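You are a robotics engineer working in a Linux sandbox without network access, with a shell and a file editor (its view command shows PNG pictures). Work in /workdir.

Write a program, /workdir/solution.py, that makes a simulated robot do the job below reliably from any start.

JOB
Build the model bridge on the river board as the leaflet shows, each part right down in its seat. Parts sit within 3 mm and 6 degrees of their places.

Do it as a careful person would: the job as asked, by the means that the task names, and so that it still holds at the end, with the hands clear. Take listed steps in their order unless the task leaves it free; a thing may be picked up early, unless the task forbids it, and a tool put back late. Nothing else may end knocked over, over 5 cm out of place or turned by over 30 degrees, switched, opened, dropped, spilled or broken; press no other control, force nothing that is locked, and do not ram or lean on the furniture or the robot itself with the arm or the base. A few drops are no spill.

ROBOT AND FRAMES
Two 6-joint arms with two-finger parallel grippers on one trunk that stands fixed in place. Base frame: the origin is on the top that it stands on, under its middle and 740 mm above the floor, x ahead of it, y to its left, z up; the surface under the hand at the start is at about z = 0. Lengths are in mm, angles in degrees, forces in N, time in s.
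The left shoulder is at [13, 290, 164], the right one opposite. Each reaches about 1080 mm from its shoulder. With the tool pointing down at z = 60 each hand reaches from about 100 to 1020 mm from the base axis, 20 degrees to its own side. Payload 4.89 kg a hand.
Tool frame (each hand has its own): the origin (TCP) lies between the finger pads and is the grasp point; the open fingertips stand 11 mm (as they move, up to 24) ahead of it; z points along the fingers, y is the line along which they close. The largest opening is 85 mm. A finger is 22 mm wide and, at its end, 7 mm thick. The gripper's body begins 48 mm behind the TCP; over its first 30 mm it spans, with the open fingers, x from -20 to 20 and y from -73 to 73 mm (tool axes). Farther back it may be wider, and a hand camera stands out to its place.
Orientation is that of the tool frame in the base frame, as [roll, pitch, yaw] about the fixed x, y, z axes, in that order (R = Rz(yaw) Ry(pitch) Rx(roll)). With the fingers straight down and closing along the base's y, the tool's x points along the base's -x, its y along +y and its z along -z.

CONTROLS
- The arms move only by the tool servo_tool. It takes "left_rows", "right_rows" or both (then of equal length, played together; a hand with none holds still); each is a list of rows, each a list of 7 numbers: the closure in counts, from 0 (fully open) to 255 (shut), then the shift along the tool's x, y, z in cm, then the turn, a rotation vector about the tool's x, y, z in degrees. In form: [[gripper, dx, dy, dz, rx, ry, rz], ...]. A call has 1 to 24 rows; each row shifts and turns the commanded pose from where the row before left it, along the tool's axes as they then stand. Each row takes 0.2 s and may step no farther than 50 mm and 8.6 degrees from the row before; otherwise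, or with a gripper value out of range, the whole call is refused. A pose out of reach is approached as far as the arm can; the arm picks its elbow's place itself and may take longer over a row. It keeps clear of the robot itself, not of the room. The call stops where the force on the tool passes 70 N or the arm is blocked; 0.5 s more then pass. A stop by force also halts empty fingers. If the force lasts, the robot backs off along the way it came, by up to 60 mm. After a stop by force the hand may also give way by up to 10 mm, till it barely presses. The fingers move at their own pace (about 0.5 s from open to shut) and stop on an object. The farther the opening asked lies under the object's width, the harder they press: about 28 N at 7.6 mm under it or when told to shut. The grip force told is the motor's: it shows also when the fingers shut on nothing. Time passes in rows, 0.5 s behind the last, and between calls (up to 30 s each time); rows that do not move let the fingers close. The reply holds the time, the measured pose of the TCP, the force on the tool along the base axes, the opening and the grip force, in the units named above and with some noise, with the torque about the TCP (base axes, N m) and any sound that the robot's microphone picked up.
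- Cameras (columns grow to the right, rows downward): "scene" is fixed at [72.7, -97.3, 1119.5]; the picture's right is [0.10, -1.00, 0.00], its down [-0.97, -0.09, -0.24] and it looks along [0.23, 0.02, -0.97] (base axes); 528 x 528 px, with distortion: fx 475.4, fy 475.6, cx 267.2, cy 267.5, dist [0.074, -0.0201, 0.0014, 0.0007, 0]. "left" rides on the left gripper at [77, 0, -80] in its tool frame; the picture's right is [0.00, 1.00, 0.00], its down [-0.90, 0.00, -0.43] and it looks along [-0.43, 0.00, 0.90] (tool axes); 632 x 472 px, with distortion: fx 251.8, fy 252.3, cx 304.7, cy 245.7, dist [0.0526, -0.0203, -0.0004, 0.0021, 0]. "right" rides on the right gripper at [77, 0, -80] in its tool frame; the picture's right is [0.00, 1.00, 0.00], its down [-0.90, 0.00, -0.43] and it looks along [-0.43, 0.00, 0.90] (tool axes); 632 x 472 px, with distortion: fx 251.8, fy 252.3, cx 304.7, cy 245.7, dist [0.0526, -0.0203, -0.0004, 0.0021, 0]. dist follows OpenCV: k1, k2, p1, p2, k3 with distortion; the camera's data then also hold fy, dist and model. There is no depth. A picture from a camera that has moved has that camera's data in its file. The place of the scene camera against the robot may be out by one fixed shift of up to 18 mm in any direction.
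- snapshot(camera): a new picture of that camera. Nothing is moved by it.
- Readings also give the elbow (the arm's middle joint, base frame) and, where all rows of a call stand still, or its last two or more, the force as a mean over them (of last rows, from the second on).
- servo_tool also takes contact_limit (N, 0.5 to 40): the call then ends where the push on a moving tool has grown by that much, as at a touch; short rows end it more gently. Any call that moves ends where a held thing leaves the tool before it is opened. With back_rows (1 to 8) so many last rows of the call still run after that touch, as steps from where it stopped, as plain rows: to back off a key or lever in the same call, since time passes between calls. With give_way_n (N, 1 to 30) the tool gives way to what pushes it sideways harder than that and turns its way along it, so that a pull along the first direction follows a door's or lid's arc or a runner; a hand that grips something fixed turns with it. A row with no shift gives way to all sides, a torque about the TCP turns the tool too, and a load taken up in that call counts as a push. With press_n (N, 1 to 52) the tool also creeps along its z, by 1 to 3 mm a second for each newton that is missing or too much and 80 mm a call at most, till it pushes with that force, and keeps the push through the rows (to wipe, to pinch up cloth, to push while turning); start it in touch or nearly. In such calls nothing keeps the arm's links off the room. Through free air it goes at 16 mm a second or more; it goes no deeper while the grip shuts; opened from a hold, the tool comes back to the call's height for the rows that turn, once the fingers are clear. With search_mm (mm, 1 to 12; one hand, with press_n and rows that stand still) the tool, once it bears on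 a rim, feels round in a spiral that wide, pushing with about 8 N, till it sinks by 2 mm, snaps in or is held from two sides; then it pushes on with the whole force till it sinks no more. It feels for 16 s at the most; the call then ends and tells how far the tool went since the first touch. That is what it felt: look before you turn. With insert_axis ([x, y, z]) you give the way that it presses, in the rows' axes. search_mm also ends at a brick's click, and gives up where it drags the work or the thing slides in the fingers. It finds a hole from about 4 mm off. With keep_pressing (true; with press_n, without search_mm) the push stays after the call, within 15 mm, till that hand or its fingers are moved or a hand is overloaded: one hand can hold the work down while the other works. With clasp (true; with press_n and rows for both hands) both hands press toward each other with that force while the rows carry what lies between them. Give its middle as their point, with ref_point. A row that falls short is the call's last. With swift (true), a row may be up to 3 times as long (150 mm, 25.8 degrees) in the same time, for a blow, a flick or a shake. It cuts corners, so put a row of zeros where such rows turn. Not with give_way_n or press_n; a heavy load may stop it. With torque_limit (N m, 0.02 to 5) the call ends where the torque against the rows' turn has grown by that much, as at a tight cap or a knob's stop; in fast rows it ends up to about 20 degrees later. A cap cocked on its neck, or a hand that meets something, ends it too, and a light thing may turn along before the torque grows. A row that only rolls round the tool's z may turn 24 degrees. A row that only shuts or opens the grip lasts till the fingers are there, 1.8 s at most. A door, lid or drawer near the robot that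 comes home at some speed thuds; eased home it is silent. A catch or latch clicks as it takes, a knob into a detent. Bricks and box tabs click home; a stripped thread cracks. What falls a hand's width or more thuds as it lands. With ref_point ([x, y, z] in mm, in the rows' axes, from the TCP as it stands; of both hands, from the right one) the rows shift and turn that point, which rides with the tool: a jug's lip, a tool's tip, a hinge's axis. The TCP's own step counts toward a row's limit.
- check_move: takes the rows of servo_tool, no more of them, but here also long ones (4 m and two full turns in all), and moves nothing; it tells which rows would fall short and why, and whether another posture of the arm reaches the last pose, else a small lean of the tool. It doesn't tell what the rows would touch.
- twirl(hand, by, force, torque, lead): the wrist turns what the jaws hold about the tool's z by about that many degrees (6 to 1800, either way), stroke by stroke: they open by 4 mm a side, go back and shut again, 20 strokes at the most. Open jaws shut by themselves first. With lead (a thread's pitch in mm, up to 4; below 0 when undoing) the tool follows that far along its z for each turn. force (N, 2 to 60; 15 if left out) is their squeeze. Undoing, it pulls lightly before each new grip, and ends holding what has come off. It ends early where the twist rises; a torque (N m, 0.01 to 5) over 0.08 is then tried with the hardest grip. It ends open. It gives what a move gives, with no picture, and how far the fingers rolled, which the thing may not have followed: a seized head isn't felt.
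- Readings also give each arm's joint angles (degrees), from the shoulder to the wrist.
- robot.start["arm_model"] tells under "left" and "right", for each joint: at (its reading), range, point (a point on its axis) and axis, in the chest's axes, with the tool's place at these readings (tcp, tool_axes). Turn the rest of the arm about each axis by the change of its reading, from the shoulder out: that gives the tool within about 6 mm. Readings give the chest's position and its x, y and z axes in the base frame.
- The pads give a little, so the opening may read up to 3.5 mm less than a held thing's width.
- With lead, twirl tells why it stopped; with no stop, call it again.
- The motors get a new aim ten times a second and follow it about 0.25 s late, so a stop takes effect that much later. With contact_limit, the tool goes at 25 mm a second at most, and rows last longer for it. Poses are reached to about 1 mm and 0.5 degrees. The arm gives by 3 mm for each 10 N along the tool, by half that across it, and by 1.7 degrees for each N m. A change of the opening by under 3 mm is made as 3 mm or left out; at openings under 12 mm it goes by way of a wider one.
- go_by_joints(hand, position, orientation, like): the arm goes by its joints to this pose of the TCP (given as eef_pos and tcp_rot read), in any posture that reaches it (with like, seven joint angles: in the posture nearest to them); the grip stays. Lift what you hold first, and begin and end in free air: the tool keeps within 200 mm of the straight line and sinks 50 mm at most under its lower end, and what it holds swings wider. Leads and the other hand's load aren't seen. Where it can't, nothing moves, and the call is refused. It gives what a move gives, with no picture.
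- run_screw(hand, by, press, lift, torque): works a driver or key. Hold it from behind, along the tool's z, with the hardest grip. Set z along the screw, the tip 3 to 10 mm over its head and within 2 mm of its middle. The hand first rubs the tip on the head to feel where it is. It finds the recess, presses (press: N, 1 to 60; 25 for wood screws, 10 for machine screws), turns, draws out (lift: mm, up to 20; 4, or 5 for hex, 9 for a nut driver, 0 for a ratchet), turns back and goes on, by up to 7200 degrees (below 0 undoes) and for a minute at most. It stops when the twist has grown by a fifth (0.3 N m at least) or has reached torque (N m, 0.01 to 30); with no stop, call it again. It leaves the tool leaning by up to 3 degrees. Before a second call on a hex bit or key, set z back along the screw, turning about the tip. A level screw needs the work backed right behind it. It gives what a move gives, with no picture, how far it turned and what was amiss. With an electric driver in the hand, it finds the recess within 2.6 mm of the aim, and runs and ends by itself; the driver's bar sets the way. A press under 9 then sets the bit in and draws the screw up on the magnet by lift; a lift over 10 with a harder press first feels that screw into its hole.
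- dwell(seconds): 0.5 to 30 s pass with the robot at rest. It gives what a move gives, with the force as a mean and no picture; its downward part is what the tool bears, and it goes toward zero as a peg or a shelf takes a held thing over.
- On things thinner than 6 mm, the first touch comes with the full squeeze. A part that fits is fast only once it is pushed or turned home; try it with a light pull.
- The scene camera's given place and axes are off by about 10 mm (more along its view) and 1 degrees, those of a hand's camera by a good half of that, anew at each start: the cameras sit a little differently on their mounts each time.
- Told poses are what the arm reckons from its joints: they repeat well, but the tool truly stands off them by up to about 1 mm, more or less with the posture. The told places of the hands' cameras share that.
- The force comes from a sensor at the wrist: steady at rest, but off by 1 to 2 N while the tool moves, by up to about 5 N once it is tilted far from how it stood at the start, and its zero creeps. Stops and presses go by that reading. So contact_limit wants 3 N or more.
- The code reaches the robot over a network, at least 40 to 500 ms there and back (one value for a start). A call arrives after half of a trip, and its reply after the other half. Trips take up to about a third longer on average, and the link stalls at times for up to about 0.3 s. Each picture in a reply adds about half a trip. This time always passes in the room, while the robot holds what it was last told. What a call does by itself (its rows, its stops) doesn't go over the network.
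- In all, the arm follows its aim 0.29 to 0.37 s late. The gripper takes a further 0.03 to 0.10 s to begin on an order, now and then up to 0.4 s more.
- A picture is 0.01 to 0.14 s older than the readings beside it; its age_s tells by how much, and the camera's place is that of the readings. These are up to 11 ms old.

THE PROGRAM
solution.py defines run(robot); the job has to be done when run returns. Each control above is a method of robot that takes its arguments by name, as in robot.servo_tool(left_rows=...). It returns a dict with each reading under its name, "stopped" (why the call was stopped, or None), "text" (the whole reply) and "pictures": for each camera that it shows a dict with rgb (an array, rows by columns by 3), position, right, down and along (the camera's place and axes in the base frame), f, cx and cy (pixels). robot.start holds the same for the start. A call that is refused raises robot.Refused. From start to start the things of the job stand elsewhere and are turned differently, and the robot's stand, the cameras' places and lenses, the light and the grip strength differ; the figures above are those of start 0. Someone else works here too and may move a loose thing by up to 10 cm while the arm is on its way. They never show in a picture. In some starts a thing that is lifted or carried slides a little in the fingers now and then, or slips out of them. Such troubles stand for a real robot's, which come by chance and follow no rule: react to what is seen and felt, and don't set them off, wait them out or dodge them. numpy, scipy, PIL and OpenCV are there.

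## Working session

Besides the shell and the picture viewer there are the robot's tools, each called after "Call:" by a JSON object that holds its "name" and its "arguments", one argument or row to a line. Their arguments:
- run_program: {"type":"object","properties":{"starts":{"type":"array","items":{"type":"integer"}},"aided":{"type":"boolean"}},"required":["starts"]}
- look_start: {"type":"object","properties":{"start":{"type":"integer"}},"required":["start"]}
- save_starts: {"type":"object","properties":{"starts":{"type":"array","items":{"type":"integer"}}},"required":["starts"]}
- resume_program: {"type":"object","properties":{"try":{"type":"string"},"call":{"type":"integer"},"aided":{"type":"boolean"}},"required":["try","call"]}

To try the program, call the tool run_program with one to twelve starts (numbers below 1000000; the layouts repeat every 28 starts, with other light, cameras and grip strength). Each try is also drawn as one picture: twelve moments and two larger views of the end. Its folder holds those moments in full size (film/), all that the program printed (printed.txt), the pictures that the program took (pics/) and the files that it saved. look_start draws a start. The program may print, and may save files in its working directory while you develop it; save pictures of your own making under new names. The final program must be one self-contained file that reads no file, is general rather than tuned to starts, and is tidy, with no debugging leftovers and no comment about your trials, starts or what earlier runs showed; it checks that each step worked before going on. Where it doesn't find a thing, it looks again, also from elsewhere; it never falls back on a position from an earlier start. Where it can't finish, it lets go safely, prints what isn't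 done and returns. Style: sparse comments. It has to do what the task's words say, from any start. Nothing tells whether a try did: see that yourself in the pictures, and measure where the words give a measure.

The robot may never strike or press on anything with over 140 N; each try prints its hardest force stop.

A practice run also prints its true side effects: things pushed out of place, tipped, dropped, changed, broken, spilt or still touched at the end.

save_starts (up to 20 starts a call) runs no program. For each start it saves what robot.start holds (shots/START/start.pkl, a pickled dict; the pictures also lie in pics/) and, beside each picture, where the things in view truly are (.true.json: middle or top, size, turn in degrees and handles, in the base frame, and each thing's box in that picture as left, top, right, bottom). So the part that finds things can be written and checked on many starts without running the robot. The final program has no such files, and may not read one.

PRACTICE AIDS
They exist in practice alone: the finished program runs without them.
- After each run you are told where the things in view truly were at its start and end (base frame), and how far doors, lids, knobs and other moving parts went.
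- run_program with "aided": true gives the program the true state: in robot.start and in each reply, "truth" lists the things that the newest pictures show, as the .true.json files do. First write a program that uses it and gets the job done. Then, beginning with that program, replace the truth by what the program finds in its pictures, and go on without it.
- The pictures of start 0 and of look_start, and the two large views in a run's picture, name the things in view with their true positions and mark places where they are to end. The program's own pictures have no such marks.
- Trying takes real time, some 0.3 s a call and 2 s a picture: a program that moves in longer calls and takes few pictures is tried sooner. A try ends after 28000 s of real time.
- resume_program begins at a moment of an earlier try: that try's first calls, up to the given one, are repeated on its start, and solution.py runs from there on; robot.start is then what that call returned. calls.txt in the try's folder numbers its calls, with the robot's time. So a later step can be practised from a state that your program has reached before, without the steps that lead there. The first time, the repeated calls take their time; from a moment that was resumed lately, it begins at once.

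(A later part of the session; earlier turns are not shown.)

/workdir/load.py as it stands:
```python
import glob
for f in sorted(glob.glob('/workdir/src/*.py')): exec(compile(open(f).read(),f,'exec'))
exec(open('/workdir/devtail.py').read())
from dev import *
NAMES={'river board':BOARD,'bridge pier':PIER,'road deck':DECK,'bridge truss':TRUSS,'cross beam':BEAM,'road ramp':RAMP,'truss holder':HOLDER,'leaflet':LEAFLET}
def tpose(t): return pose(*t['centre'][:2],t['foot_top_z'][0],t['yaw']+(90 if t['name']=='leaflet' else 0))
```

```bash
cd /workdir; grep -n -A60 'move truss' runs/014_start13/trace.txt | cut -c1-170 | head -75; echo; grep -v -e held -e site -e bearers -e chart runs/014_start2/trace.txt | cut -c1-150 | sed -n 18,62p
```

```text
112:#194 move truss right 1.84 [350.9 -384.5 81.9] 273.13 9.98 26 to [260.0 -381.5 53.3] True
113-#198 confirm rack 0.57 0.69 0.98 386 [1.6 -0.3 0.9 -0.4 0.3 0.1]
114-#201 took False 5.90 [0.1 0.1 0.2 0.1 0.1 -0.2] [0.5 0.1 -0.2]
115-#205  held 103 0.38 [1.0 -1.2 -0.1 -1.2 -0.5 -0.2] 0.55 [10.9 -0.9 -6.9 -0.9 -7.9 -0.2]
116-#205  site 521 0.77 [0.4 -0.8 -0.4 -0.3 -0.0 -0.1]
117-#205  bearers 379 0.84 [-0.0 -0.1 0.1 -0.0 0.0 -0.1]
118-#211  held 106 0.42 [1.3 -0.9 0.0 -0.7 -0.6 -0.3] 0.47 [11.5 -0.4 2.9 -0.3 -7.6 -0.2]
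119-#211  site 778 0.80 [-0.0 0.2 -0.0 0.1 -0.0 0.0]
120-#211  bearers 562 0.85 [-0.0 -0.1 0.0 -0.0 0.0 -0.1]
121-#213  down [0.7 0.9 5.0 9.8 -0.3 0.3] [-0.5 0.3 -1.5] False
122-#214  slide [0.1 -2.1 1.2 10.0 -0.0 0.3] [0.3 0.9 3.7] False
123-#215  right [-0.5 -1.5 0.8 -0.2 0.4 0.3] [1.0 -2.0 6.9] False
124-#216  press [-0.7 -1.3 0.8 -0.1 0.3 0.3] [1.6 -1.4 7.9] False
125-#219  site 638 0.68 [-0.1 -0.2 0.0 -0.1 0.0 0.1]
126-#219 SEATED truss 285 0.64 [0.3 1.4 0.2 0.8 -0.8 0.5] 0.57 [9.4 2.4 8.2 1.9 -3.6 0.4] 433.00
127-#219 CHECKPOINT
128-#219   chart truss left 5.54 True True 10
129:#219 move truss left 5.54 [393.4 -359.1 82.7] 93.16 10.32 26 to [216.6 -384.5 53.1] True
130-#227 confirm rack 0.80 0.91 0.94 231 [-0.7 0.4 -0.7 0.4 -0.3 0.1]
131-#230 took False 5.90 [-0.4 0.5 0.1 -0.1 0.1 0.1] [-0.8 0.6 1.1]
132-#236  held 90 0.69 [-0.5 -0.1 -0.1 0.1 0.1 -0.0] 0.69 [-0.3 -0.1 2.0 -0.1 -1.3 0.1]
133-#236  site 278 0.43 [0.2 0.6 0.3 -0.1 -0.0 -0.1]
134-#236  bearers 72 0.87 [0.0 -0.1 0.0 -0.0 -0.0 -0.2]
135-#239  held 90 0.72 [-0.0 -0.0 -0.1 -0.0 0.0 0.0] 0.72 [-0.0 -0.0 -0.1 -0.0 0.0 0.0]
136-#239  site 556 0.43 [-0.1 -0.1 -0.0 0.0 0.0 -0.0]
137-#239  bearers 152 0.83 [0.0 -0.1 0.1 -0.0 -0.0 -0.2]
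138-#241  down [-0.7 -2.0 8.7 -10.2 0.3 0.3] [0.5 -0.0 0.5] True
139-#242  slide [0.5 1.1 6.7 -9.9 -0.1 0.2] [0.6 -0.2 0.7] False
140-#243  right [-0.4 1.2 -0.3 0.2 0.2 0.1] [1.8 1.8 5.0] False
141-#244  press [-0.6 1.0 -0.4 0.1 0.2 0.0] [2.2 2.4 8.0] False
142-#247  site 456 0.52 [0.0 0.4 0.1 -0.1 0.0 0.1]
143-#247   still truss 152 0.06 [0.6 0.0 -1.5 1.2 0.4 0.4] 0.14 [0.6 -4.4 -5.4 0.0 0.5 0.3] 481.30
144-#247 SETBACK a truss does not seem to be in its seat 481.30 [259.3 -381.2 89.6]
145-#247 CHECKPOINT
146-#261 examined truss [271.1 -384.1 61.2] 4 0.49 0.60 3.72 [259.6 -380.8 130.7 -120.7 -132.0 -0.6]
147-#265 SETBACK no way was found to bring a truss to its seat 511.30 None
148-#265 CHECKPOINT
149-#269 SETBACK no way was found to bring a truss to its seat 515.80 None
150-#269 CHECKPOINT
151-#273 SETBACK no way was found to bring a truss to its seat 520.20 None
152-#273 CHECKPOINT
153-#277 SETBACK no way was found to bring a truss to its seat 524.70 None
154-#277 CHECKPOINT
155-#281 SETBACK no way was found to bring a truss to its seat 529.20 None
156-#281 CHECKPOINT
157-#285 SETBACK no way was found to bring a truss to its seat 533.50 None
158-#285 CHECKPOINT
159-#289 SETBACK no way was found to bring a truss to its seat 538.00 None
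160-#289 CHECKPOINT
161-#293 SETBACK no way was found to bring a truss to its seat 542.50 None
162-#293 CHECKPOINT
163-#297 SETBACK no way was found to bring a truss to its seat 547.00 None

#30 found beam [355.1 -93.1] 120.54 0.73 0.93 1.00
#30 found beam [395.0 -199.5] 40.38 0.93 0.97 1.00
#30 found pier [408.3 337.5] 142.17 0.65 0.88 1.00
#30 found pier [314.4 321.9] 72.91 0.70 0.89 1.00
#30 found beam [459.7 -265.8] 52.15 0.74 0.86 1.00
#30 CHECKPOINT
#30 move pier left 1.12 [314.3 322.0 36.1] 162.91 0.21 44 to [214.6 120.2 14.0] True
#35 doubt pier 0.06 -0.02 1.00 157
#35 found pier [233.0 313.6] 63.47 0.59 0.79 0.62
#35 SETBACK the pier is no longer where it was 59.70 [314.3 322.0 23.2]
#35 CHECKPOINT
#35 move pier left 1.49 [408.6 337.3 36.6] 232.17 0.66 44 to [214.6 120.2 14.0] True
#39 confirm pier 0.73 0.87 1.00 174 [0.3 -2.1 -0.4 -0.5 0.6 -1.0]
#42 took False 24.00 [-0.4 -0.5 -0.4 0.0 -0.0 0.2] [0.5 0.5 0.7]
#51  down [0.1 -0.6 4.5 0.0 0.1 -0.1] [0.5 -2.3 -1.2] True
#52  press [0.2 -0.7 0.4 -0.2 -0.0 0.0] [0.6 0.7 6.2] False
#55 SEATED pier 175 0.76 [-0.2 -0.1 0.2 -0.5 0.3 0.2] 0.77 [-0.3 0.2 -0.2 -0.3 0.5 0.2] 97.30
#55 CHECKPOINT
#55 move pier right 2.06 [232.7 313.8 35.2] 153.47 0.58 44 to [183.8 -53.0 14.1] True
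#62 confirm pier 0.65 0.88 1.00 195 [-0.5 -0.1 1.7 0.4 -0.1 -0.1]
#65 took False 24.00 [2.0 -0.4 -0.0 0.2 0.3 -0.1] [0.5 -0.1 0.5]
#73  felt [0.0 0.9 2.2 0.0 -0.0 0.1] [-0.1 0.0 2.5]
#78  down [-0.1 0.8 7.5 0.1 0.0 -0.3] [0.3 -0.2 0.6] True
#79  press [0.2 0.8 7.3 0.4 0.0 -0.1] [-1.4 -0.5 7.4] False
#83  felt [-0.5 -0.9 2.0 -0.5 0.0 -0.2] [0.1 -0.1 2.8]
#88  down [0.1 0.4 4.9 0.4 0.0 0.3] [-0.1 -0.2 -0.3] True
#89  press [0.2 -0.1 -0.0 0.0 0.0 0.3] [-0.1 0.1 6.2] False
#92   still pier 185 0.73 [0.2 0.2 -0.1 0.0 -0.2 -0.1] 0.73 [1.4 0.8 -1.2 0.3 -0.3 0.2] 164.30
#92 SEATED pier 167 0.84 [-0.0 -0.7 1.0 -0.8 -0.1 0.3] 0.85 [0.0 -2.1 3.0 -1.6 -0.2 0.3] 164.30
#92 CHECKPOINT
#92 move deck left 1.80 [388.0 469.7 21.5] 159.72 0.17 78 to [199.2 33.6 47.8] True
#99 confirm deck 0.82 0.76 1.00 330 [0.8 -0.7 0.1 0.2 0.1 -0.2]
#102 took False 58.10 [-0.1 -0.2 -0.9 0.1 0.2 -0.1] [0.9 -0.1 1.4]
#111  down [-0.3 -0.8 0.1 0.1 0.1 -0.2] [0.8 -1.0 1.4] True
#112  press [-0.4 -0.9 0.1 0.1 0.1 -0.2] [1.8 0.6 6.6] False
#115 SEATED deck 330 0.90 [-0.0 -0.0 0.1 -0.1 0.1 0.1] 0.90 [-0.0 -0.0 0.1 -0.2 0.1 0.1] 210.20
#115 CHECKPOINT
#115 move truss left 1.43 [348.1 44.1 81.2] 82.89 0.44 26 to [178.3 36.8 53.3] True
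#118 confirm rack 0.77 0.69 0.91 353 [0.1 -0.3 -0.8 0.2 -0.3 0.2]
#121 took False 5.90 [0.2 -0.2 -0.8 0.2 -0.0 0.2] [1.2 0.3 0.7]
#130  down [0.2 -0.6 8.4 -10.1 -0.1 0.1] [0.2 -1.6 1.6] True
#131  slide [0.0 1.7 6.8 -10.2 -0.1 -0.0] [0.1 -2.1 1.6] False
#132  right [-0.1 2.1 -0.4 -0.2 -0.1 -0.0] [-0.3 -0.9 1.1] False
#133  press [-0.3 2.0 -0.6 -0.1 -0.1 -0.0] [1.3 0.3 7.8] False
#136 SEATED truss 133 0.85 [-0.0 0.3 -0.2 0.2 0.1 0.0] 0.85 [-0.0 0.3 -0.3 0.3 0.1 0.0] 244.10
```

View /workdir/runs/014_start13/film.png

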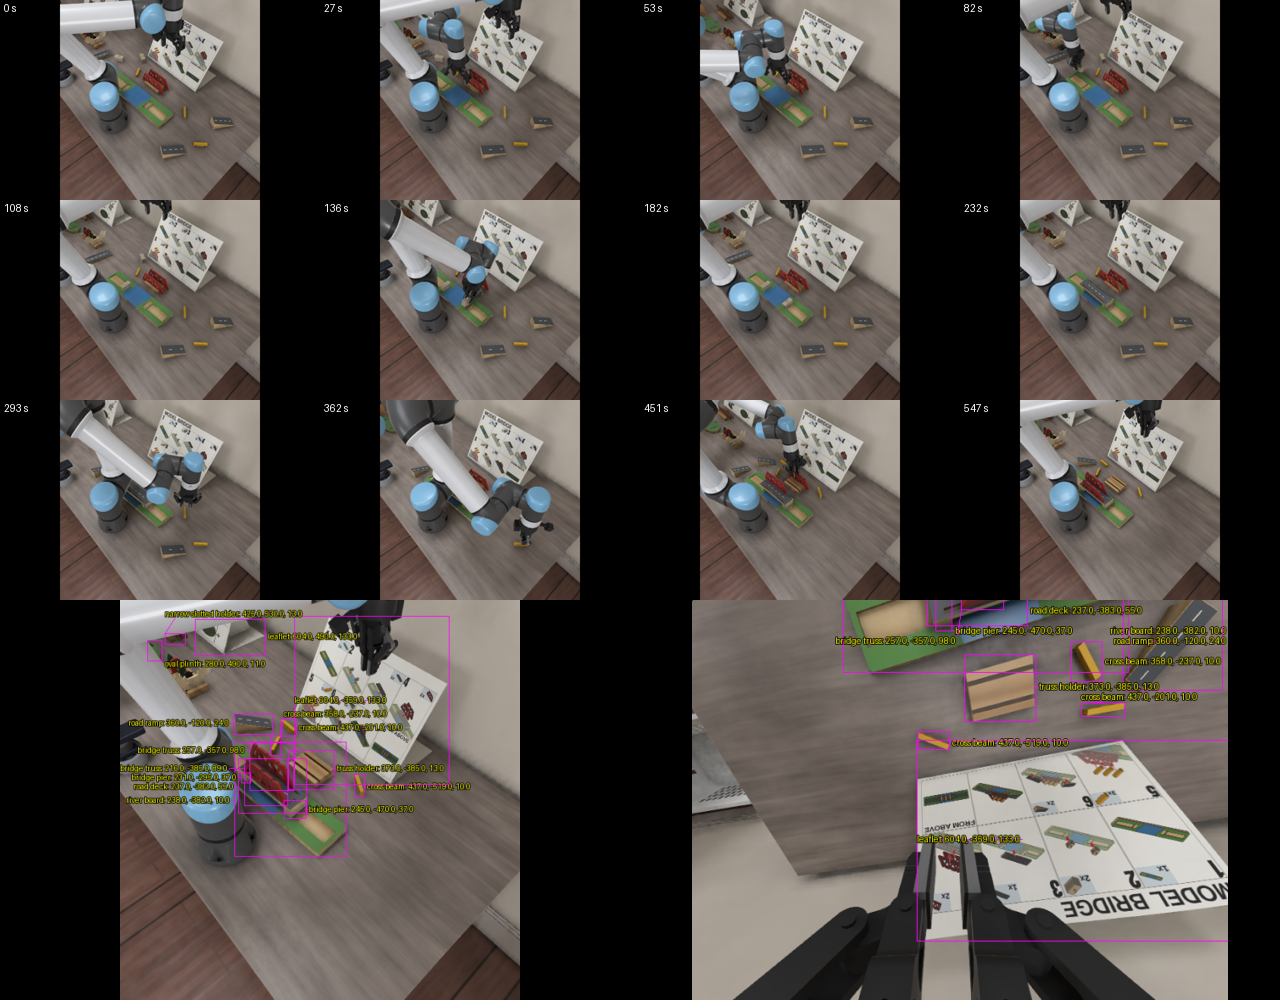

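```bash
cd /workdir && ls && wc -l src/*.py && cat rp.py && cat devtail.py
```

```text
an3.py
an4.py
an5.py
an_reach.py
an_reach2.py
col1.py
col2.py
dbg.py
dev.py
devtail.py
ed.py
ev.py
geo1.py
geo2.py
geo3.py
load.py
mk.py
mont.py
pics
replay.py
rp.py
runs
shots
simplan.py
solution.py
src
src_v1
st.py
start0
t0.py
t1.py
t2.py
t3.py
t4.py
t5.py
t6.py
t7.py
t8.py
t9.py
t_a.py
t_mot.py
t_pair.py
t_proto.py
t_reach.py
t_surv.py
v
vdev.py
x1.npy
   152 src/a_geom.py
   180 src/b_arm.py
   146 src/c_kit.py
   404 src/d_vision.py
   189 src/e_motion.py
    82 src/f_grips.py
   393 src/g_room.py
   219 src/h_plan.py
   295 src/i_job.py
  2060 total
exec(open('/workdir/load.py').read())
def records(run):
    out=[]
    with open(f'/workdir/runs/{run}/rec.pkl','rb') as f:
        while True:
            try: out.append(pickle.load(f))
            except EOFError: return out
import time
def trace(*a):
    print(' '.join(f'{x:.2f}' if isinstance(x,(float,np.floating)) else str(np.round(x,1)) if isinstance(x,np.ndarray) else str(x) for x in a))
class Fake:
    Refused=RuntimeError
    def __init__(s,R): s.R=R; s.start=R[0][2]; s.i=0
    def snapshot(s,camera): return s.R[s.i][2]
def state(run,n=None):
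    global RESUME
    R=records(run); cks=sorted(int(f.split('_')[-1][:-4]) for f in glob.glob(f'/workdir/runs/{run}/ck_*.pkl'))
    c=max([k for k in cks if n is None or k<=n] or cks[:1]); RESUME=f'/workdir/runs/{run}/ck_{c}.pkl'
    return R,REC.resume(Fake(R))
def viewat(b,i):
    R=b.arms.robot.R; assert R[i][0]=='snapshot',[k for k in range(max(0,i-8),min(len(R),i+8)) if R[k][0]=='snapshot']
    b.arms.robot.i=i; b.arms.reading=next(r[2] for r in R[i::-1] if r[0] in('servo_tool','start','dwell','go_by_joints'))
    return b.scout.look(R[i][1]['camera'])
def draw(v,fits=(),z=2,crop=False,mask=False,gain=1.25):
    im=np.clip(cv2.cvtColor(v.rgb,cv2.COLOR_RGB2BGR).astype(np.float32)*gain,0,255)
    if mask: im[...,0]+=60*(1-v.free)
    im=cv2.resize(np.clip(im,0,255).astype(np.uint8),None,fx=z,fy=z,interpolation=cv2.INTER_CUBIC); al=[]
    for f in fits:
        e=Edges(v,f.shape,f.T,getattr(f,'others',[]),5,getattr(f,'held',False)); pl,w=e.matches(np.zeros(7),0.7)
        for p,q in zip(e.uv,w/e.weight):
            c=(0,255,0) if q>0.5 else (0,255,255) if q>0.2 else (255,0,255)
            cv2.circle(im,tuple(np.round(((p+0.5)*z-0.5)*8).astype(int)),8,c,-1,cv2.LINE_AA,3)
        al.append(e.uv)
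    if crop and sum(map(len,al)):
        al=np.vstack(al)*z; a=np.maximum(al.min(0)-30,0).astype(int); b=(al.max(0)+30).astype(int); im=im[a[1]:b[1],a[0]:b[0]]
    return im
import pickle, os, time
def trace(*a):
    def f(x):
        if isinstance(x,(float,np.floating)): return f'{x:.2f}'
        if isinstance(x,np.ndarray): return '['+' '.join(f'{v:.1f}' for v in x.ravel())+']'
        return str(x)
    with open('trace.txt','a') as fh: fh.write(f'#{REC.n} '+' '.join(map(f,a))+'\n')
class Rec:
    n=0; pics=0
    def wrap(self,robot):
        if type(robot).__name__=='Replay': return robot
        rec=self
        class R:
            Refused=robot.Refused; start=robot.start
            def __getattr__(s,name):
                def call(**kw):
                    rec.n+=1
                    try: r=getattr(robot,name)(**kw)
                    except robot.Refused as e:
                        rec.save((name,kw,('refused',str(e)))); raise
                    rec.save((name,kw,r))
                    if name=='servo_tool' and r['stopped'] and 'contact_limit' not in kw: trace('STOP',r['stopped'][:150])
                    return r
                return call
        self.save(('start',{},robot.start)); return R()
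    def save(self,item):
        with open('rec.pkl','ab') as fh: pickle.dump(item,fh)
    def view(self,v): v.n=self.n
    def fit(self,*a): pass
REC=Rec()
RESUME=None; TRIAL=None
def _known(robot):
    k={n:v for n,v in globals().items() if isinstance(v,(Shape,type)) and getattr(v,'__module__','')==Shape.__module__ or isinstance(v,Shape)}
    for i,(sh,seats) in enumerate(SEATS.items()):
        for j,T in enumerate(seats): k[f'seat{i}_{j}']=T
        for j,g in enumerate(grips(sh)): k[f'grip{i}_{j}']=g
    k['robot']=robot
    return k
def checkpoint(self,b):
    ids={id(v):n for n,v in _known(b.arms.robot).items()}
    class P(pickle.Pickler):
        def persistent_id(s,o): return None if isinstance(o,str) else ids.get(id(o)) or ('view' if isinstance(o,View) else None)
    with open(f'ck_{self.n}.pkl','wb') as f: P(f).dump(b)
    trace('CHECKPOINT')
def resume(self,robot):
    k=_known(robot)
    class U(pickle.Unpickler):
        def persistent_load(s,n): return k.get(n)
    b=U(open(RESUME,'rb')).load(); b.scout.recent=[]
    for t in b.room.things: t.views=[]
    return b
Rec.checkpoint=checkpoint; Rec.resume=resume
```

```bash
cd /workdir && cat src/i_job.py
```

```text
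# ---------------------------------------------------------------- building

# Sideways offsets (along the pads, across them) for further tries at a seat; at (0, 0) the hand looks again first.
NUDGES = [(0, 0), (0, 0), (1.5, 0), (-1.5, 0), (0, 0), (0, 1.3), (0, -1.3), (0, 0), (2.8, 0), (-2.8, 0)]
# Parts without a lead-in go in corner first, pitched and rolled by so much.
LEANS = {TRUSS: (0, 10), RAMP: (1.5, 4)}
# How far outward of its seat a part comes to rest on the rim.
RIMS = {PIER: (-30, 0), DECK: (0, 10), TRUSS: (0, -6), BEAM: (-10, 6), RAMP: (4, 6)}


class Builder:
    """Carries out the moves and checks what came of each."""

    def __init__(self, robot):
        self.room = Room()
        self.arms = Arms(robot, self.room)
        self.scout = Scout(robot, self.room, self.arms)
        self.planner = Planner(self.room, self.arms, self.scout)
        self.explored, self.lost = False, {}

    def reach(self, move):
        """Hovers over the part and measures its place from there; tells whether the move still holds."""
        hand, arms, scout, part = move.hand, self.arms, self.scout, move.part
        hover, arms.opening[hand] = backed(move.pick(), HOVER), move.opening
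        if not (arms.make_way(OTHER[hand], move.course, polite=False) and arms.travel(hand, hover, then=[move.pick()])):
            self.planner.note_failure(move)
            raise Setback(f"the {hand} hand found no way to the {part.shape.name}")
        view = scout.look(hand)
        there = scout.confirm(view, part.thing)
        if not there:
            self.room.things.remove(part.thing)
        scout.take_in(view)
        if part.thing not in self.room.things:
            raise Setback(f"the {part.shape.name} is no longer where it was", (part.shape, part.middle))
        near = np.abs(untwist(inv(hover) @ backed(move.pick(), HOVER))).max() < 8
        return near and self.planner.room_to_take(move, self.room.obstacles(part)) < np.inf

    def take(self, move):
        """Grips the part and lifts it."""
        hand, arms, part, T = move.hand, self.arms, move.part, move.pick()
        arms.opening[hand] = move.opening
        arms.line(hand, backed(T, HOVER - 8))
        touched = arms.line(hand, T, step=6, still=2, contact_limit=8)
        # The pads centre the part and square it up; along them it stays where it stood.
        miss = untwist(inv(arms.measured(hand)) @ T)
        if not touched:
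            arms.set_fingers(hand, 0)
        trace("took", touched, arms.gap(hand), miss, arms.force(hand))  # dev
        self.room.remove(part)
        if touched or abs(arms.gap(hand) - move.grip.width) > 3.6:
            self.planner.note_failure(move)
            self.let_go(hand, move.opening)
            raise Setback(f"the {part.shape.name} was not gripped", (part.shape, part.middle))
        arms.load[hand] = Load(part.shape, twist(miss * [1, 0, 1, 0, 1, 0]) @ inv(move.grip.T), move.grip.width, part.thing.level is not None)
        arms.line(hand, raised(arms.aim[hand], 24), step=8)

    def let_go(self, hand, opening):
        self.arms.set_fingers(hand, opening)
        self.arms.line(hand, backed(self.arms.aim[hand], HOVER), step=15, still=2)

    def carry(self, move):
        arms, hand, load = self.arms, move.hand, self.arms.load[move.hand]
        stops = move.stops(load, arms.aim[hand], self.room, self.room.obstacles())
        if not any(arms.travel(hand, stop, then=[move.target @ inv(load.T)]) for stop in stops):
            self.planner.note_failure(move)
            raise Setback(f"no way was found to carry the {load.shape.name}")

    def lay_down(self, hand, depth):
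        """Lowers the held part until it rests on something, and lets go of it."""
        arms, load = self.arms, self.arms.load[hand]
        arms.line(hand, raised(arms.aim[hand], -depth), step=3, contact_limit=3.5)
        T = arms.measured(hand) @ load.T
        trace("laid", load.shape.name, untwist(T), load.shape.lowest(T))  # dev
        self.room.add(Thing(load.shape, load.shape.laid(T, 0.0)))
        self.let_go(hand, load.width + 12)

    def shed(self, hand):
        """Frees the hand by laying its part on the table; failing that, on whatever is under it."""
        arms, load, planner = self.arms, self.arms.load[hand], self.planner
        arms.rise(hand, arms.aim[hand][2, 3] + 40)
        part = Part(Thing(load.shape, arms.aim[hand] @ load.T))
        takes = sorted(planner.lies(0.0, hand, part, Grip(inv(load.T), load.width, 0)), key=lambda move: move.cost)
        moves = (move for take in takes for move in itertools.islice(planner.set_downs(take, self.room.obstacles(), []), 6))
        any(arms.travel(hand, raised(move.target @ inv(load.T), 28)) for move in moves)
        self.lay_down(hand, load.shape.lowest(arms.aim[hand] @ load.T) + 6)

    def look_with_load(self, hand):
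        """A picture, and from it the pose of the held part, which may have slid down or swung between the pads."""
        view, load = self.scout.look(hand), self.arms.load[hand]
        around, guess, closing = solids([self.room.site]), view.tool @ load.T, load.T[1, :3]

        def fitted(start, along, down, swing, search):
            spread = by_axis(closing, 0.3, along, swing, 0.4)
            spread[2] = down
            return Fit([view], load.shape, start, spread, around, search * spread * (spread > 1), held=True)

        near = fitted(guess, 0.6, 0.15, 1.0, 0)
        starts = [turned(guess, angle * view.tool[:3, 1], view.tool[:3, 3]) for angle in (0, 12, -12, 24, -24)[:1 + 4 * (near.support < 0.55)]]
        wide = max((fitted(T, 2, 5, 5, 1.6) for T in starts), key=lambda fit: fit.support)
        trace(" held", near.count, near.support, untwist(inv(guess) @ near.T), wide.support, untwist(inv(guess) @ wide.T))  # dev
        slid = wide.support > max(0.4, near.support + 0.03) and load.shape.apart(near.T, wide.T) > 1.5
        fit, load.sure = wide if slid else near, load.sure and not slid
        load.T = inv(view.tool) @ fit.T
        view.hide(moved(load.shape.solids, fit.T))
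        return view

    def measure_site(self, views):
        site = self.room.site
        fit = Fit(views, site.shape, site.resting(), (3, 3, 1, 0.15, 0.15, 1), self.scout.backdrop(site), (4, 4, 0, 0, 0, 1))
        trace(" site", fit.count, fit.support, untwist(inv(site.T) @ fit.T))  # dev
        if fit.support > 0.4:
            site.T = fit.T
        return fit.support > 0.4

    def bearing(self, views, shape):
        """The board's frame as the parts stand that are to bear this shape; they have a little play."""
        site = self.room.site
        if not self.measure_site(views):
            self.scout.find_board_again(views[0].hand)
            raise Setback("the board is not where it was")
        if shape not in BEARERS:
            return site.T
        bearers = joined("bearers", [member for member in self.room.built if member[0] is BEARERS[shape]])
        rest = joined("rest", [member for member in site.shape.members if member[0] is not BEARERS[shape]])
        fit = Fit(views, bearers, site.T, (0.5, 0.5, 0.5, 0.1, 0.1, 0.3), moved(rest.solids, site.T))
        trace(" bearers", fit.count, fit.support, untwist(inv(site.T) @ fit.T))  # dev
        return fit.T

    def outward(self, place):
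        """The signs of the directions in a seat's frame that lead away from the middle of the board."""
        return np.where(place[:3, :3].T @ (place - self.room.site.T)[:3, 3] > -2, 1, -1)

    def feel_height(self, hand, place):
        """Rests the held part on the rim of its seat, which tells how far down it sits between the pads."""
        arms, load = self.arms, self.arms.load[hand]
        rim = place @ pose(*(self.outward(place)[:2] * RIMS[load.shape]), DEPTHS[load.shape])
        arms.line(hand, raised(rim @ inv(load.T), 12), step=10)
        if arms.line(hand, raised(rim @ inv(load.T), -8), step=2, contact_limit=3.5):
            arms.press(hand, 4)
            T = arms.measured(hand) @ load.T
            trace(" felt", untwist(inv(rim) @ T), arms.force(hand))  # dev
            load.T = inv(arms.measured(hand)) @ raised(T, rim[2, 3] - T[2, 3])
        load.sure = True
        arms.line(hand, raised(rim @ inv(load.T), 8), step=5)

    def insert(self, hand, place):
        """Lowers the held part into its seat and presses it home; tells whether it is right down."""
        arms, load = self.arms, self.arms.load[hand]
        def show(w): trace(w, untwist(inv(place) @ arms.measured(hand) @ load.T), place[:3, :3].T @ arms.force(hand), bool(arms.reading["stopped"]))  # dev
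        depth, (pitch, roll) = DEPTHS[load.shape], LEANS.get(load.shape, (0, 0))
        way = np.sign([pitch, roll, 0]) * self.outward(place)
        corner = pose(*(way * load.shape.size / 2))

        def at(share, aside, height):
            tipped = pose(pitch=share * way[0] * pitch, roll=-share * way[1] * roll)
            return place @ pose(*(way * aside + height * UP)) @ corner @ tipped @ inv(corner) @ inv(load.T)

        arms.line(hand, at(1, -1.3, depth + 4))
        arms.line(hand, at(1, -1.3, depth - 5 if roll else -1.5), step=1.5 if roll else 2, contact_limit=3.5)
        show(" down")  # dev
        if roll:
            offset = arms.aim[hand] @ inv(at(1, -1.3, depth - 2))
            arms.press(hand, 3, [offset @ at(1, aside, depth - 2) for aside in (-1.3, -0.3, 0.7, 1.7)], 2)
            show(" slide")  # dev
            offset = arms.aim[hand] @ inv(at(1, 1, depth - 3))
            arms.press(hand, 6, [offset @ at(share, share, depth - 3) for share in (0.75, 0.5, 0.25, 0)], 3)
            show(" right")  # dev
        arms.press_home(hand)
        show(" press")  # dev
        return (inv(place) @ arms.measured(hand) @ load.T)[2, 3] < 2.2

    def put(self, move):
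        """Brings the held part into its seat, by sight and then by feel."""
        hand, arms, load = move.hand, self.arms, self.arms.load[move.hand]
        shape, depth, seat = load.shape, DEPTHS[load.shape], inv(self.room.site.T) @ move.target
        seat = move.seat @ pose(yaw=180 * round(heading(inv(move.seat) @ seat) / 180))
        first = self.look_with_load(hand)
        place = self.bearing([first], shape) @ seat
        arms.line(hand, raised(place @ inv(load.T), depth + 30))
        for tries, (along, across) in enumerate(NUDGES):
            if not load.sure or tries == 1:
                self.feel_height(hand, place)
            if arms.line(hand, raised(place @ inv(load.T), depth + 7), step=5, still=2, contact_limit=6):
                arms.line(hand, raised(arms.aim[hand], 10), step=5, still=2)
            if not along and not across:
                place = self.bearing([first, self.look_with_load(hand)], shape) @ seat
            closing = arms.aim[hand][:3, 1]
            if self.insert(hand, shifted(place, along * unit(np.cross(closing, UP)) + across * closing)):
                return
            arms.line(hand, raised(arms.aim[hand], 10), step=4)
        self.planner.note_failure(move)
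        raise Setback(f"the {shape.name} would not go into its seat")

    def check(self, view):
        """Takes off the list a part that the view shows not to be right down in its seat."""
        room, site = self.room, self.room.site
        self.measure_site([view])
        for shape, seat in room.built:
            if any(BEARERS.get(other) is shape for other, _ in room.built):
                continue
            place, rest = site.T @ seat, [member for member in room.built if member[1] is not seat]
            around = moved(joined("rest", [(BOARD, pose())] + rest).solids, site.T)
            near = Fit([view], shape, place, (0.7,) * 6, around)
            if near.count > 50:
                wide = Fit([view], shape, place, (4, 4, 5, 5, 5, 3), around, (3, 3, 10, 0, 0, 0))
                trace("SEATED" if seat is room.built[-1][1] else "  still", shape.name, near.count, near.support, untwist(inv(place) @ near.T), wide.support, untwist(inv(place) @ wide.T), self.arms.reading["t"])  # dev
                if near.support < max(0.4, wide.support - 0.12):
                    room.set_built(rest)
                    raise Setback(f"a {shape.name} does not seem to be in its seat", (shape, apply(place, shape.middle)))

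    def carry_out(self, move):
        trace("move", move.part.shape.name, move.hand, move.cost, move.pick()[:3, 3], heading(move.pick()) + 180, 180 - lean(move.pick()), move.opening, "to", move.target[:3, 3], move.seat is not None)  # dev
        if self.reach(move):
            self.take(move)
            self.carry(move)
            if move.seat is None:
                self.lay_down(move.hand, 36)
            else:
                self.put(move)
                self.room.set_built(self.room.built + [(move.part.shape, move.seat)])
                self.let_go(move.hand, move.grip.width + 8)
                self.check(self.scout.look(move.hand))

    def advance(self, shape):
        """Gets the step of this shape on by one move."""
        room = self.room
        if room.missing(shape):
            self.lost.setdefault(shape, room.site.T[:3, 3])
        while self.lost:
            lost, place = self.lost.popitem()
            if room.missing(lost):
                self.scout.hunt(lost, place)
        for part, seat in itertools.product(room.parts(shape), room.open_seats(shape)):
            if shape.apart(part.T, room.site.T @ seat) < 3.2:
                room.remove(part)
                room.set_built(room.built + [(shape, seat)])
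                return
        move = self.planner.next_move(shape)
        if not move:
            for hand in HANDS:
                any(self.arms.travel(hand, T, polite=True) for T in self.arms.rests[hand][:8])
            raise Setback(f"no way was found to bring a {shape.name} to its seat" if room.parts(shape) else f"a {shape.name} is missing")
        self.carry_out(move)

    def inspect(self):
        """Looks the finished bridge over from two sides."""
        for view in itertools.islice(self.scout.looks_round(self.room.site.T[:3, 3], (240, 300)), 2):
            self.check(view)

    def free_hands(self):
        for hand in HANDS:
            if self.arms.load[hand]:
                self.shed(hand)

    def build(self):
        """Goes on until the bridge stands, or until several rounds in a row have brought it no further."""
        most, idle = 0, 0
        while idle < 10:
            REC.checkpoint(self)  # dev
            try:
                self.free_hands()
                if not self.explored:
                    self.scout.explore()
                    self.explored = True
                    continue  # dev
                shape = next((shape for shape in SEATS if self.room.open_seats(shape)), None)
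                if shape:
                    self.advance(shape)
                else:
                    self.inspect()
                    return
            except Setback as setback:
                print(setback)
                trace("SETBACK", setback, self.arms.reading["t"], setback.lost and setback.lost[1])  # dev
                self.lost.update([setback.lost] if setback.lost else [])
            most, idle = max(most, len(self.room.built)), (idle + 1) * (len(self.room.built) <= most)

    def finish(self):
        """Lets go, takes the hands away and tells what is left undone."""
        for hand in HANDS:
            with contextlib.suppress(Setback):
                if self.arms.load[hand]:
                    self.lay_down(hand, self.arms.aim[hand][2, 3])
            with contextlib.suppress(Setback):
                self.arms.rise(hand, 260)
        undone = [f"{len(seats)} x {shape.name}" for shape in SEATS if (seats := self.room.open_seats(shape))]
        print("Not in place: " + ", ".join(undone) if undone else "The bridge is built.")


def run(robot):
    robot = REC.wrap(robot)  # dev
    builder = Builder(robot)
    if RESUME: builder = REC.resume(robot)  # dev
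    builder.build()
    builder.finish()
```

```bash
cd /workdir && cat src/a_geom.py src/c_kit.py
```

```text
"""Builds the model bridge: finds the parts with the hand cameras and seats them in the leaflet's order."""
import bisect
import contextlib
import copy
import functools
import itertools

import cv2
import numpy as np
from scipy import ndimage
from scipy.optimize import least_squares, linear_sum_assignment
from scipy.spatial import ConvexHull
from scipy.spatial.transform import Rotation

HANDS = ("left", "right")
OTHER = {"left": "right", "right": "left"}
UP = np.array([0.0, 0.0, 1.0])
FINGERS_DOWN = np.diag([-1.0, 1.0, -1.0, 1.0])


# ---------------------------------------------------------------- poses

def pose(x=0.0, y=0.0, z=0.0, yaw=0.0, pitch=0.0, roll=0.0):
    T = np.eye(4)
    T[:3, :3] = Rotation.from_euler("xyz", [roll, pitch, yaw], degrees=True).as_matrix()
    T[:3, 3] = x, y, z
    return T


def tool(x, y, z, yaw=0.0, tilt=0.0):
    """Fingers down, the camera behind the heading yaw; tilt leans the hand about its closing line."""
    return pose(x, y, z, yaw) @ FINGERS_DOWN @ pose(pitch=tilt)


def twist(v):
    """Pose from a shift (mm) and a rotation vector (degrees)."""
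    T = np.eye(4)
    T[:3, :3] = cv2.Rodrigues(np.radians(np.asarray(v[3:6], float)))[0]
    T[:3, 3] = v[:3]
    return T


def twists(shifts, spins):
    T = np.tile(np.eye(4), (len(shifts), 1, 1))
    T[:, :3, :3], T[:, :3, 3] = Rotation.from_rotvec(spins, degrees=True).as_matrix(), shifts
    return T


def untwist(T):
    return np.r_[T[:3, 3], Rotation.from_matrix(T[:3, :3]).as_rotvec(degrees=True)]


def inv(T):
    out = np.eye(4)
    out[:3, :3] = T[:3, :3].T
    out[:3, 3] = -T[:3, :3].T @ T[:3, 3]
    return out


def apply(T, points):
    return np.asarray(points) @ T[:3, :3].T + T[:3, 3]


def shifted(T, by):
    out = T.copy()
    out[:3, 3] += by
    return out


def raised(T, dz):
    return shifted(T, dz * UP)


def backed(T, distance):
    """A tool's pose, drawn back the steepest way that its pads allow."""
    closing = T[..., :3, 1]
    out = np.array(T)
    out[..., :3, 3] += distance * unit(UP - closing * closing[..., 2:])
    return out


def turned(T, spin, about):
    """A pose turned by a rotation vector about a point, both in the base frame."""
    return pose(*about) @ twist(np.r_[0, 0, 0, spin]) @ pose(*-about) @ T


def swing(a, b):
    """The least turn that takes one direction to another."""
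    return unit(np.cross(a, b)) * np.degrees(np.arccos(np.clip(a @ b, -1, 1)))


def heading(T):
    return np.degrees(np.arctan2(T[1, 0], T[0, 0]))


def lean(T):
    return np.degrees(np.arccos(np.clip(T[2, 2], -1, 1)))


def wrap(angle, period=360.0):
    return (angle + period / 2) % period - period / 2


def unit(v):
    return v / np.maximum(np.linalg.norm(v, axis=-1, keepdims=True), 1e-9)


def dot(a, b):
    return np.einsum("...i,...i->...", a, b)


def by_axis(axis, along, across, about, tip):
    """Figures for the shifts and turns of a frame, by whether its axes lie along this direction or across it."""
    on = np.abs(axis) > 0.7
    return np.r_[np.where(on, along, across), np.where(on, about, tip)]


def box_points(xs, ys, zs):
    return np.array(list(itertools.product(xs, ys, zs)), float)


class Solid:
    """Convex hull of some points, in one colour; a round one shows no creases."""

    def __init__(self, points, colour="any", round_=False):
        hull = ConvexHull(points)
        self.points = np.asarray(points, float)[hull.vertices]
        self.planes = np.unique(hull.equations.round(4) + 0.0, axis=0)
        self.colour, self.round = colour, round_

    def edges(self):
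        on = np.abs(self.points @ self.planes[:, :3].T + self.planes[:, 3]) < 0.04
        return [(self.points[i], self.points[j]) for i, j in itertools.combinations(range(len(on)), 2)
                if (on[i] & on[j]).sum() >= 2]

    def moved(self, T):
        out = copy.copy(self)
        out.points = apply(T, self.points)
        normals = self.planes[:, :3] @ T[:3, :3].T
        out.planes = np.c_[normals, self.planes[:, 3] - normals @ T[:3, 3]]
        return out

    def distance(self, points):
        return (points @ self.planes[:, :3].T + self.planes[:, 3]).max(-1)

    def meet(self, eye, rays):
        """How far along each ray from the eye the solid begins (inf: never), and at which face."""
        rate = rays @ self.planes[:, :3].T
        t = -(self.planes[:, :3] @ eye + self.planes[:, 3]) / np.where(np.abs(rate) < 1e-9, 1e-9, rate)
        entering = np.where(rate < -1e-9, t, -np.inf)
        near, far = entering.max(1), np.where(rate < -1e-9, np.inf, t).min(1)
        return np.where((near < far) & (far > 0), near, np.inf), entering.argmax(1)
# ---------------------------------------------------------------- the kit

def block(xs, ys, zs, colour):
    return Solid(box_points(xs, ys, zs), colour)


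def plate(outline, half, colour):
    """An outline in the x-z plane, with a thickness along y."""
    return Solid([(x, y, z) for x, z in outline for y in (-half, half)], colour)


def patch(xs, ys, z, colour, layer=1):
    """Colour printed on a level face."""
    return block(xs, ys, (z - 0.3, z + 0.02 * layer), colour)


def disc(radius, z, sides=12):
    angles = np.arange(sides) * 2 * np.pi / sides
    return np.c_[radius * np.cos(angles), radius * np.sin(angles), np.full(sides, z)]


class Shape:
    """A kind of thing: its solids as seen, its bodies as bumped into, and samples along its edges."""

    def __init__(self, name, solids, bodies=None, period=180, samples=None):
        self.name, self.solids, self.period, self.members = name, solids, period, [(self, np.eye(4))]
        self.hull = Solid(np.vstack([s.points for s in solids]))
        self.bodies = bodies or [self.hull]
        self.size = np.ptp(self.hull.points, axis=0)
        self.middle = (self.hull.points.max(0) + self.hull.points.min(0)) / 2
        self.points, self.tangents, self.weights = samples or edge_samples(solids, np.clip(self.size.max() / 45, 1.5, 6.0))

    def cloud(self):
        return np.vstack([surface_points(s.points, 6.0) for s in self.bodies])

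    def lowest(self, T):
        return apply(T, self.hull.points)[:, 2].min()

    def apart(self, A, B):
        """How far a corner has to go from one pose to the other."""
        twins = [apply(B @ pose(yaw=turn), self.hull.points) for turn in range(0, 360, self.period)]
        return np.linalg.norm(twins - apply(A, self.hull.points), axis=2).max(1).min()

    def laid(self, T, level):
        """The nearest pose in which it lies square on this level."""
        axis = T[:3, np.abs(T[2, :3]).argmax()]
        T = turned(T, swing(axis * np.sign(axis[2]), UP), apply(T, self.middle))
        return raised(T, level - self.lowest(T))


def moved(solids, T):
    return [s.moved(T) for s in solids]


def joined(name, members, period=360):
    """One shape out of several (shape, pose) pairs."""
    samples = zip(*((apply(T, s.points), s.tangents @ T[:3, :3].T, s.weights) for s, T in members))
    shape = Shape(name, [b for s, T in members for b in moved(s.solids, T)], [b for s, T in members for b in moved(s.bodies, T)],
                  period, [np.concatenate(column) for column in samples])
    shape.members = members
    return shape


def edge_samples(solids, step):
    """Points, directions and weights along the edges; of two that run close together the upper, later one counts."""
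    samples, taken = [], np.zeros((0, 2, 3))
    for solid in (s for s in reversed(solids) if s.colour != "any"):
        for a, b in sorted(solid.edges(), key=lambda ends: -ends[0][2] - ends[1][2]):
            length = np.linalg.norm(b - a)
            if length > 2.2:
                n, inset = max(3, int(length / step)), min(1.5 / length, 0.3)
                points = a + (b - a) * np.linspace(inset, 1 - inset, n)[:, None]
                beside = taken[np.abs(unit(taken[:, 1] - taken[:, 0]) @ (b - a)) > 0.99 * length]
                gaps = segment_gap(points[:, None], points[:, None], beside[:, 0], beside[:, 1])
                samples += [(p, (b - a) / length, (6 / n) ** 0.5) for p in points[(gaps > 1.15).all(1)]]
                taken = np.r_[taken, [(a, b)]]
    return map(np.array, zip(*samples))


def board_shape():
    outline = [(sx * x, sy * y) for x, y in ((225, 47), (222.7, 52.7), (217, 55)) for sx in (1, -1) for sy in (1, -1)]
    solids = [Solid([(x, y, z) for x, y in outline for z in zs], colour)
              for zs, colour in (((0, 19.9), "wood"), ((19.7, 20), "green"))]
    solids.append(patch((-55, 55), (-55.01, 55.01), 20, "blue"))
    for s in (1, -1):
        solids += [patch((s * 54, s * 71), (-55.02, 55.02), 20, "any", 2),
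                   patch((s * 75.7, s * 100.3), (-28.3, 28.3), 20, "wood"),
                   patch((s * 104.6, s * 215.2), (-22.3, 22.3), 20, "wood")]
    return Shape("board", solids)


def pier_shape():
    body = Solid(np.r_[box_points((-11.95, 11.95), (-27.9, 27.9), (1, 33.9)), box_points((-11, 11), (-27, 27), (0,))], "stone")
    peg = Solid(np.r_[disc(4, 33.8), disc(4, 42.5), disc(2.2, 46)], "wood", True)
    return Shape("pier", [body, peg], [body, peg])


def deck_shape():
    solids = [block((-103, 103), (-29, 29), (0, 13.9), "wood"), patch((-103.01, 103.01), (-29.01, 29.01), 14, "road", 0)]
    solids += [patch((-84.3, 84.3), (y - 3.3, y + 3.3), 14, "wood") for y in (-22, 22)]
    solids += [patch((x - 7, x + 7), (-1.2, 1.2), 14, "white") for x in range(-56, 57, 28)]
    return Shape("deck", solids)


def truss_shape():
    pieces = [[(-82.8, 0), (82.8, 0), (84, 1.2), (84, 14), (82.1, 18), (-82.1, 18), (-84, 14), (-84, 1.2)],
              [(-64.2, 55), (64.2, 55), (58.9, 66), (-58.9, 66)]]
    for s in (1, -1):
        pieces += [[(s * x, z) for x, z in outline] for outline in (
            [(84, 14), (58.9, 66), (49.5, 66), (74.5, 14)],
            [(5.3, 65), (5.3, 70.5), (6.8, 72), (35.2, 72), (36.7, 70.5), (36.7, 65)],
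            [(47.3, 65), (47.3, 70.5), (48.8, 72), (56, 72), (59.38, 65)])]
    solids = [plate(outline, 3, "red") for outline in pieces]
    return Shape("truss", solids + [plate([(-73, 18), (73, 18), (55, 55), (-55, 55)], 2.9, "any")])


def beam_shape():
    pieces = [[(-31, 7), (31, 7), (31, 20), (-31, 20)],
              [(-17.2, 0), (17.2, 0), (18.7, 1.5), (18.7, 8), (-18.7, 8), (-18.7, 1.5)]]
    pieces += [[(s * x, z) for x, z in ((26.8, 0), (31, 0), (31, 8), (25.3, 8), (25.3, 1.5))] for s in (1, -1)]
    return Shape("beam", [plate(outline, 5, "yellow").moved(pose(yaw=90)) for outline in pieces])


def ramp_shape():
    slope = pose(z=28, pitch=-np.degrees(np.arctan2(40, 110)))
    solids = [plate([(-55, 0), (55, 0), (55, 48), (-55, 8)], 22, "wood"), patch((-57.5, 57.5), (-21, 21), 0, "road").moved(slope)]
    solids += [patch((x - 7, x + 7), (-1.2, 1.2), 0, "white", 2).moved(slope) for x in (-42, -14, 14, 42)]
    return Shape("ramp", solids, period=360)


BOARD, PIER, DECK, TRUSS, BEAM, RAMP = board_shape(), pier_shape(), deck_shape(), truss_shape(), beam_shape(), ramp_shape()
HOLDER = Shape("holder", [block((-55, 55), (-38, 38), (0, 26), "wood")])
RACK = joined("rack", [(HOLDER, pose()), (TRUSS, pose(0, 22, 12)), (TRUSS, pose(0, -22, 12))], 180)
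TABLE = block((-2000, 2000), (-2000, 2000), (-100, 0), "any")
LEAFLET = Shape("leaflet", [plate([(-96, 0), (-94, 0), (58, 264), (56, 265)], 210, "paper"), block((-94, 96), (-210, 210), (0, 1), "paper")],
                [plate([(-98, 0), (97, 0), (70, 267), (54, 267)], 212, "any")], 360)

# The leaflet's steps in their order: the seats in the board's frame, how deep they are, and which part forms them.
SEATS = {PIER: [pose(x, 0, 14) for x in (88, -88)],
         DECK: [pose(0, 0, 48)],
         TRUSS: [pose(0, y, 53) for y in (22, -22)],
         BEAM: [pose(x, 0, 112) for x in (0, 42, -42)],
         RAMP: [pose(160, 0, 14, 180), pose(-160, 0, 14)]}
DEPTHS = {PIER: 6, DECK: 12, TRUSS: 9, BEAM: 13, RAMP: 6}
BEARERS = {DECK: PIER, TRUSS: DECK, BEAM: TRUSS}
```

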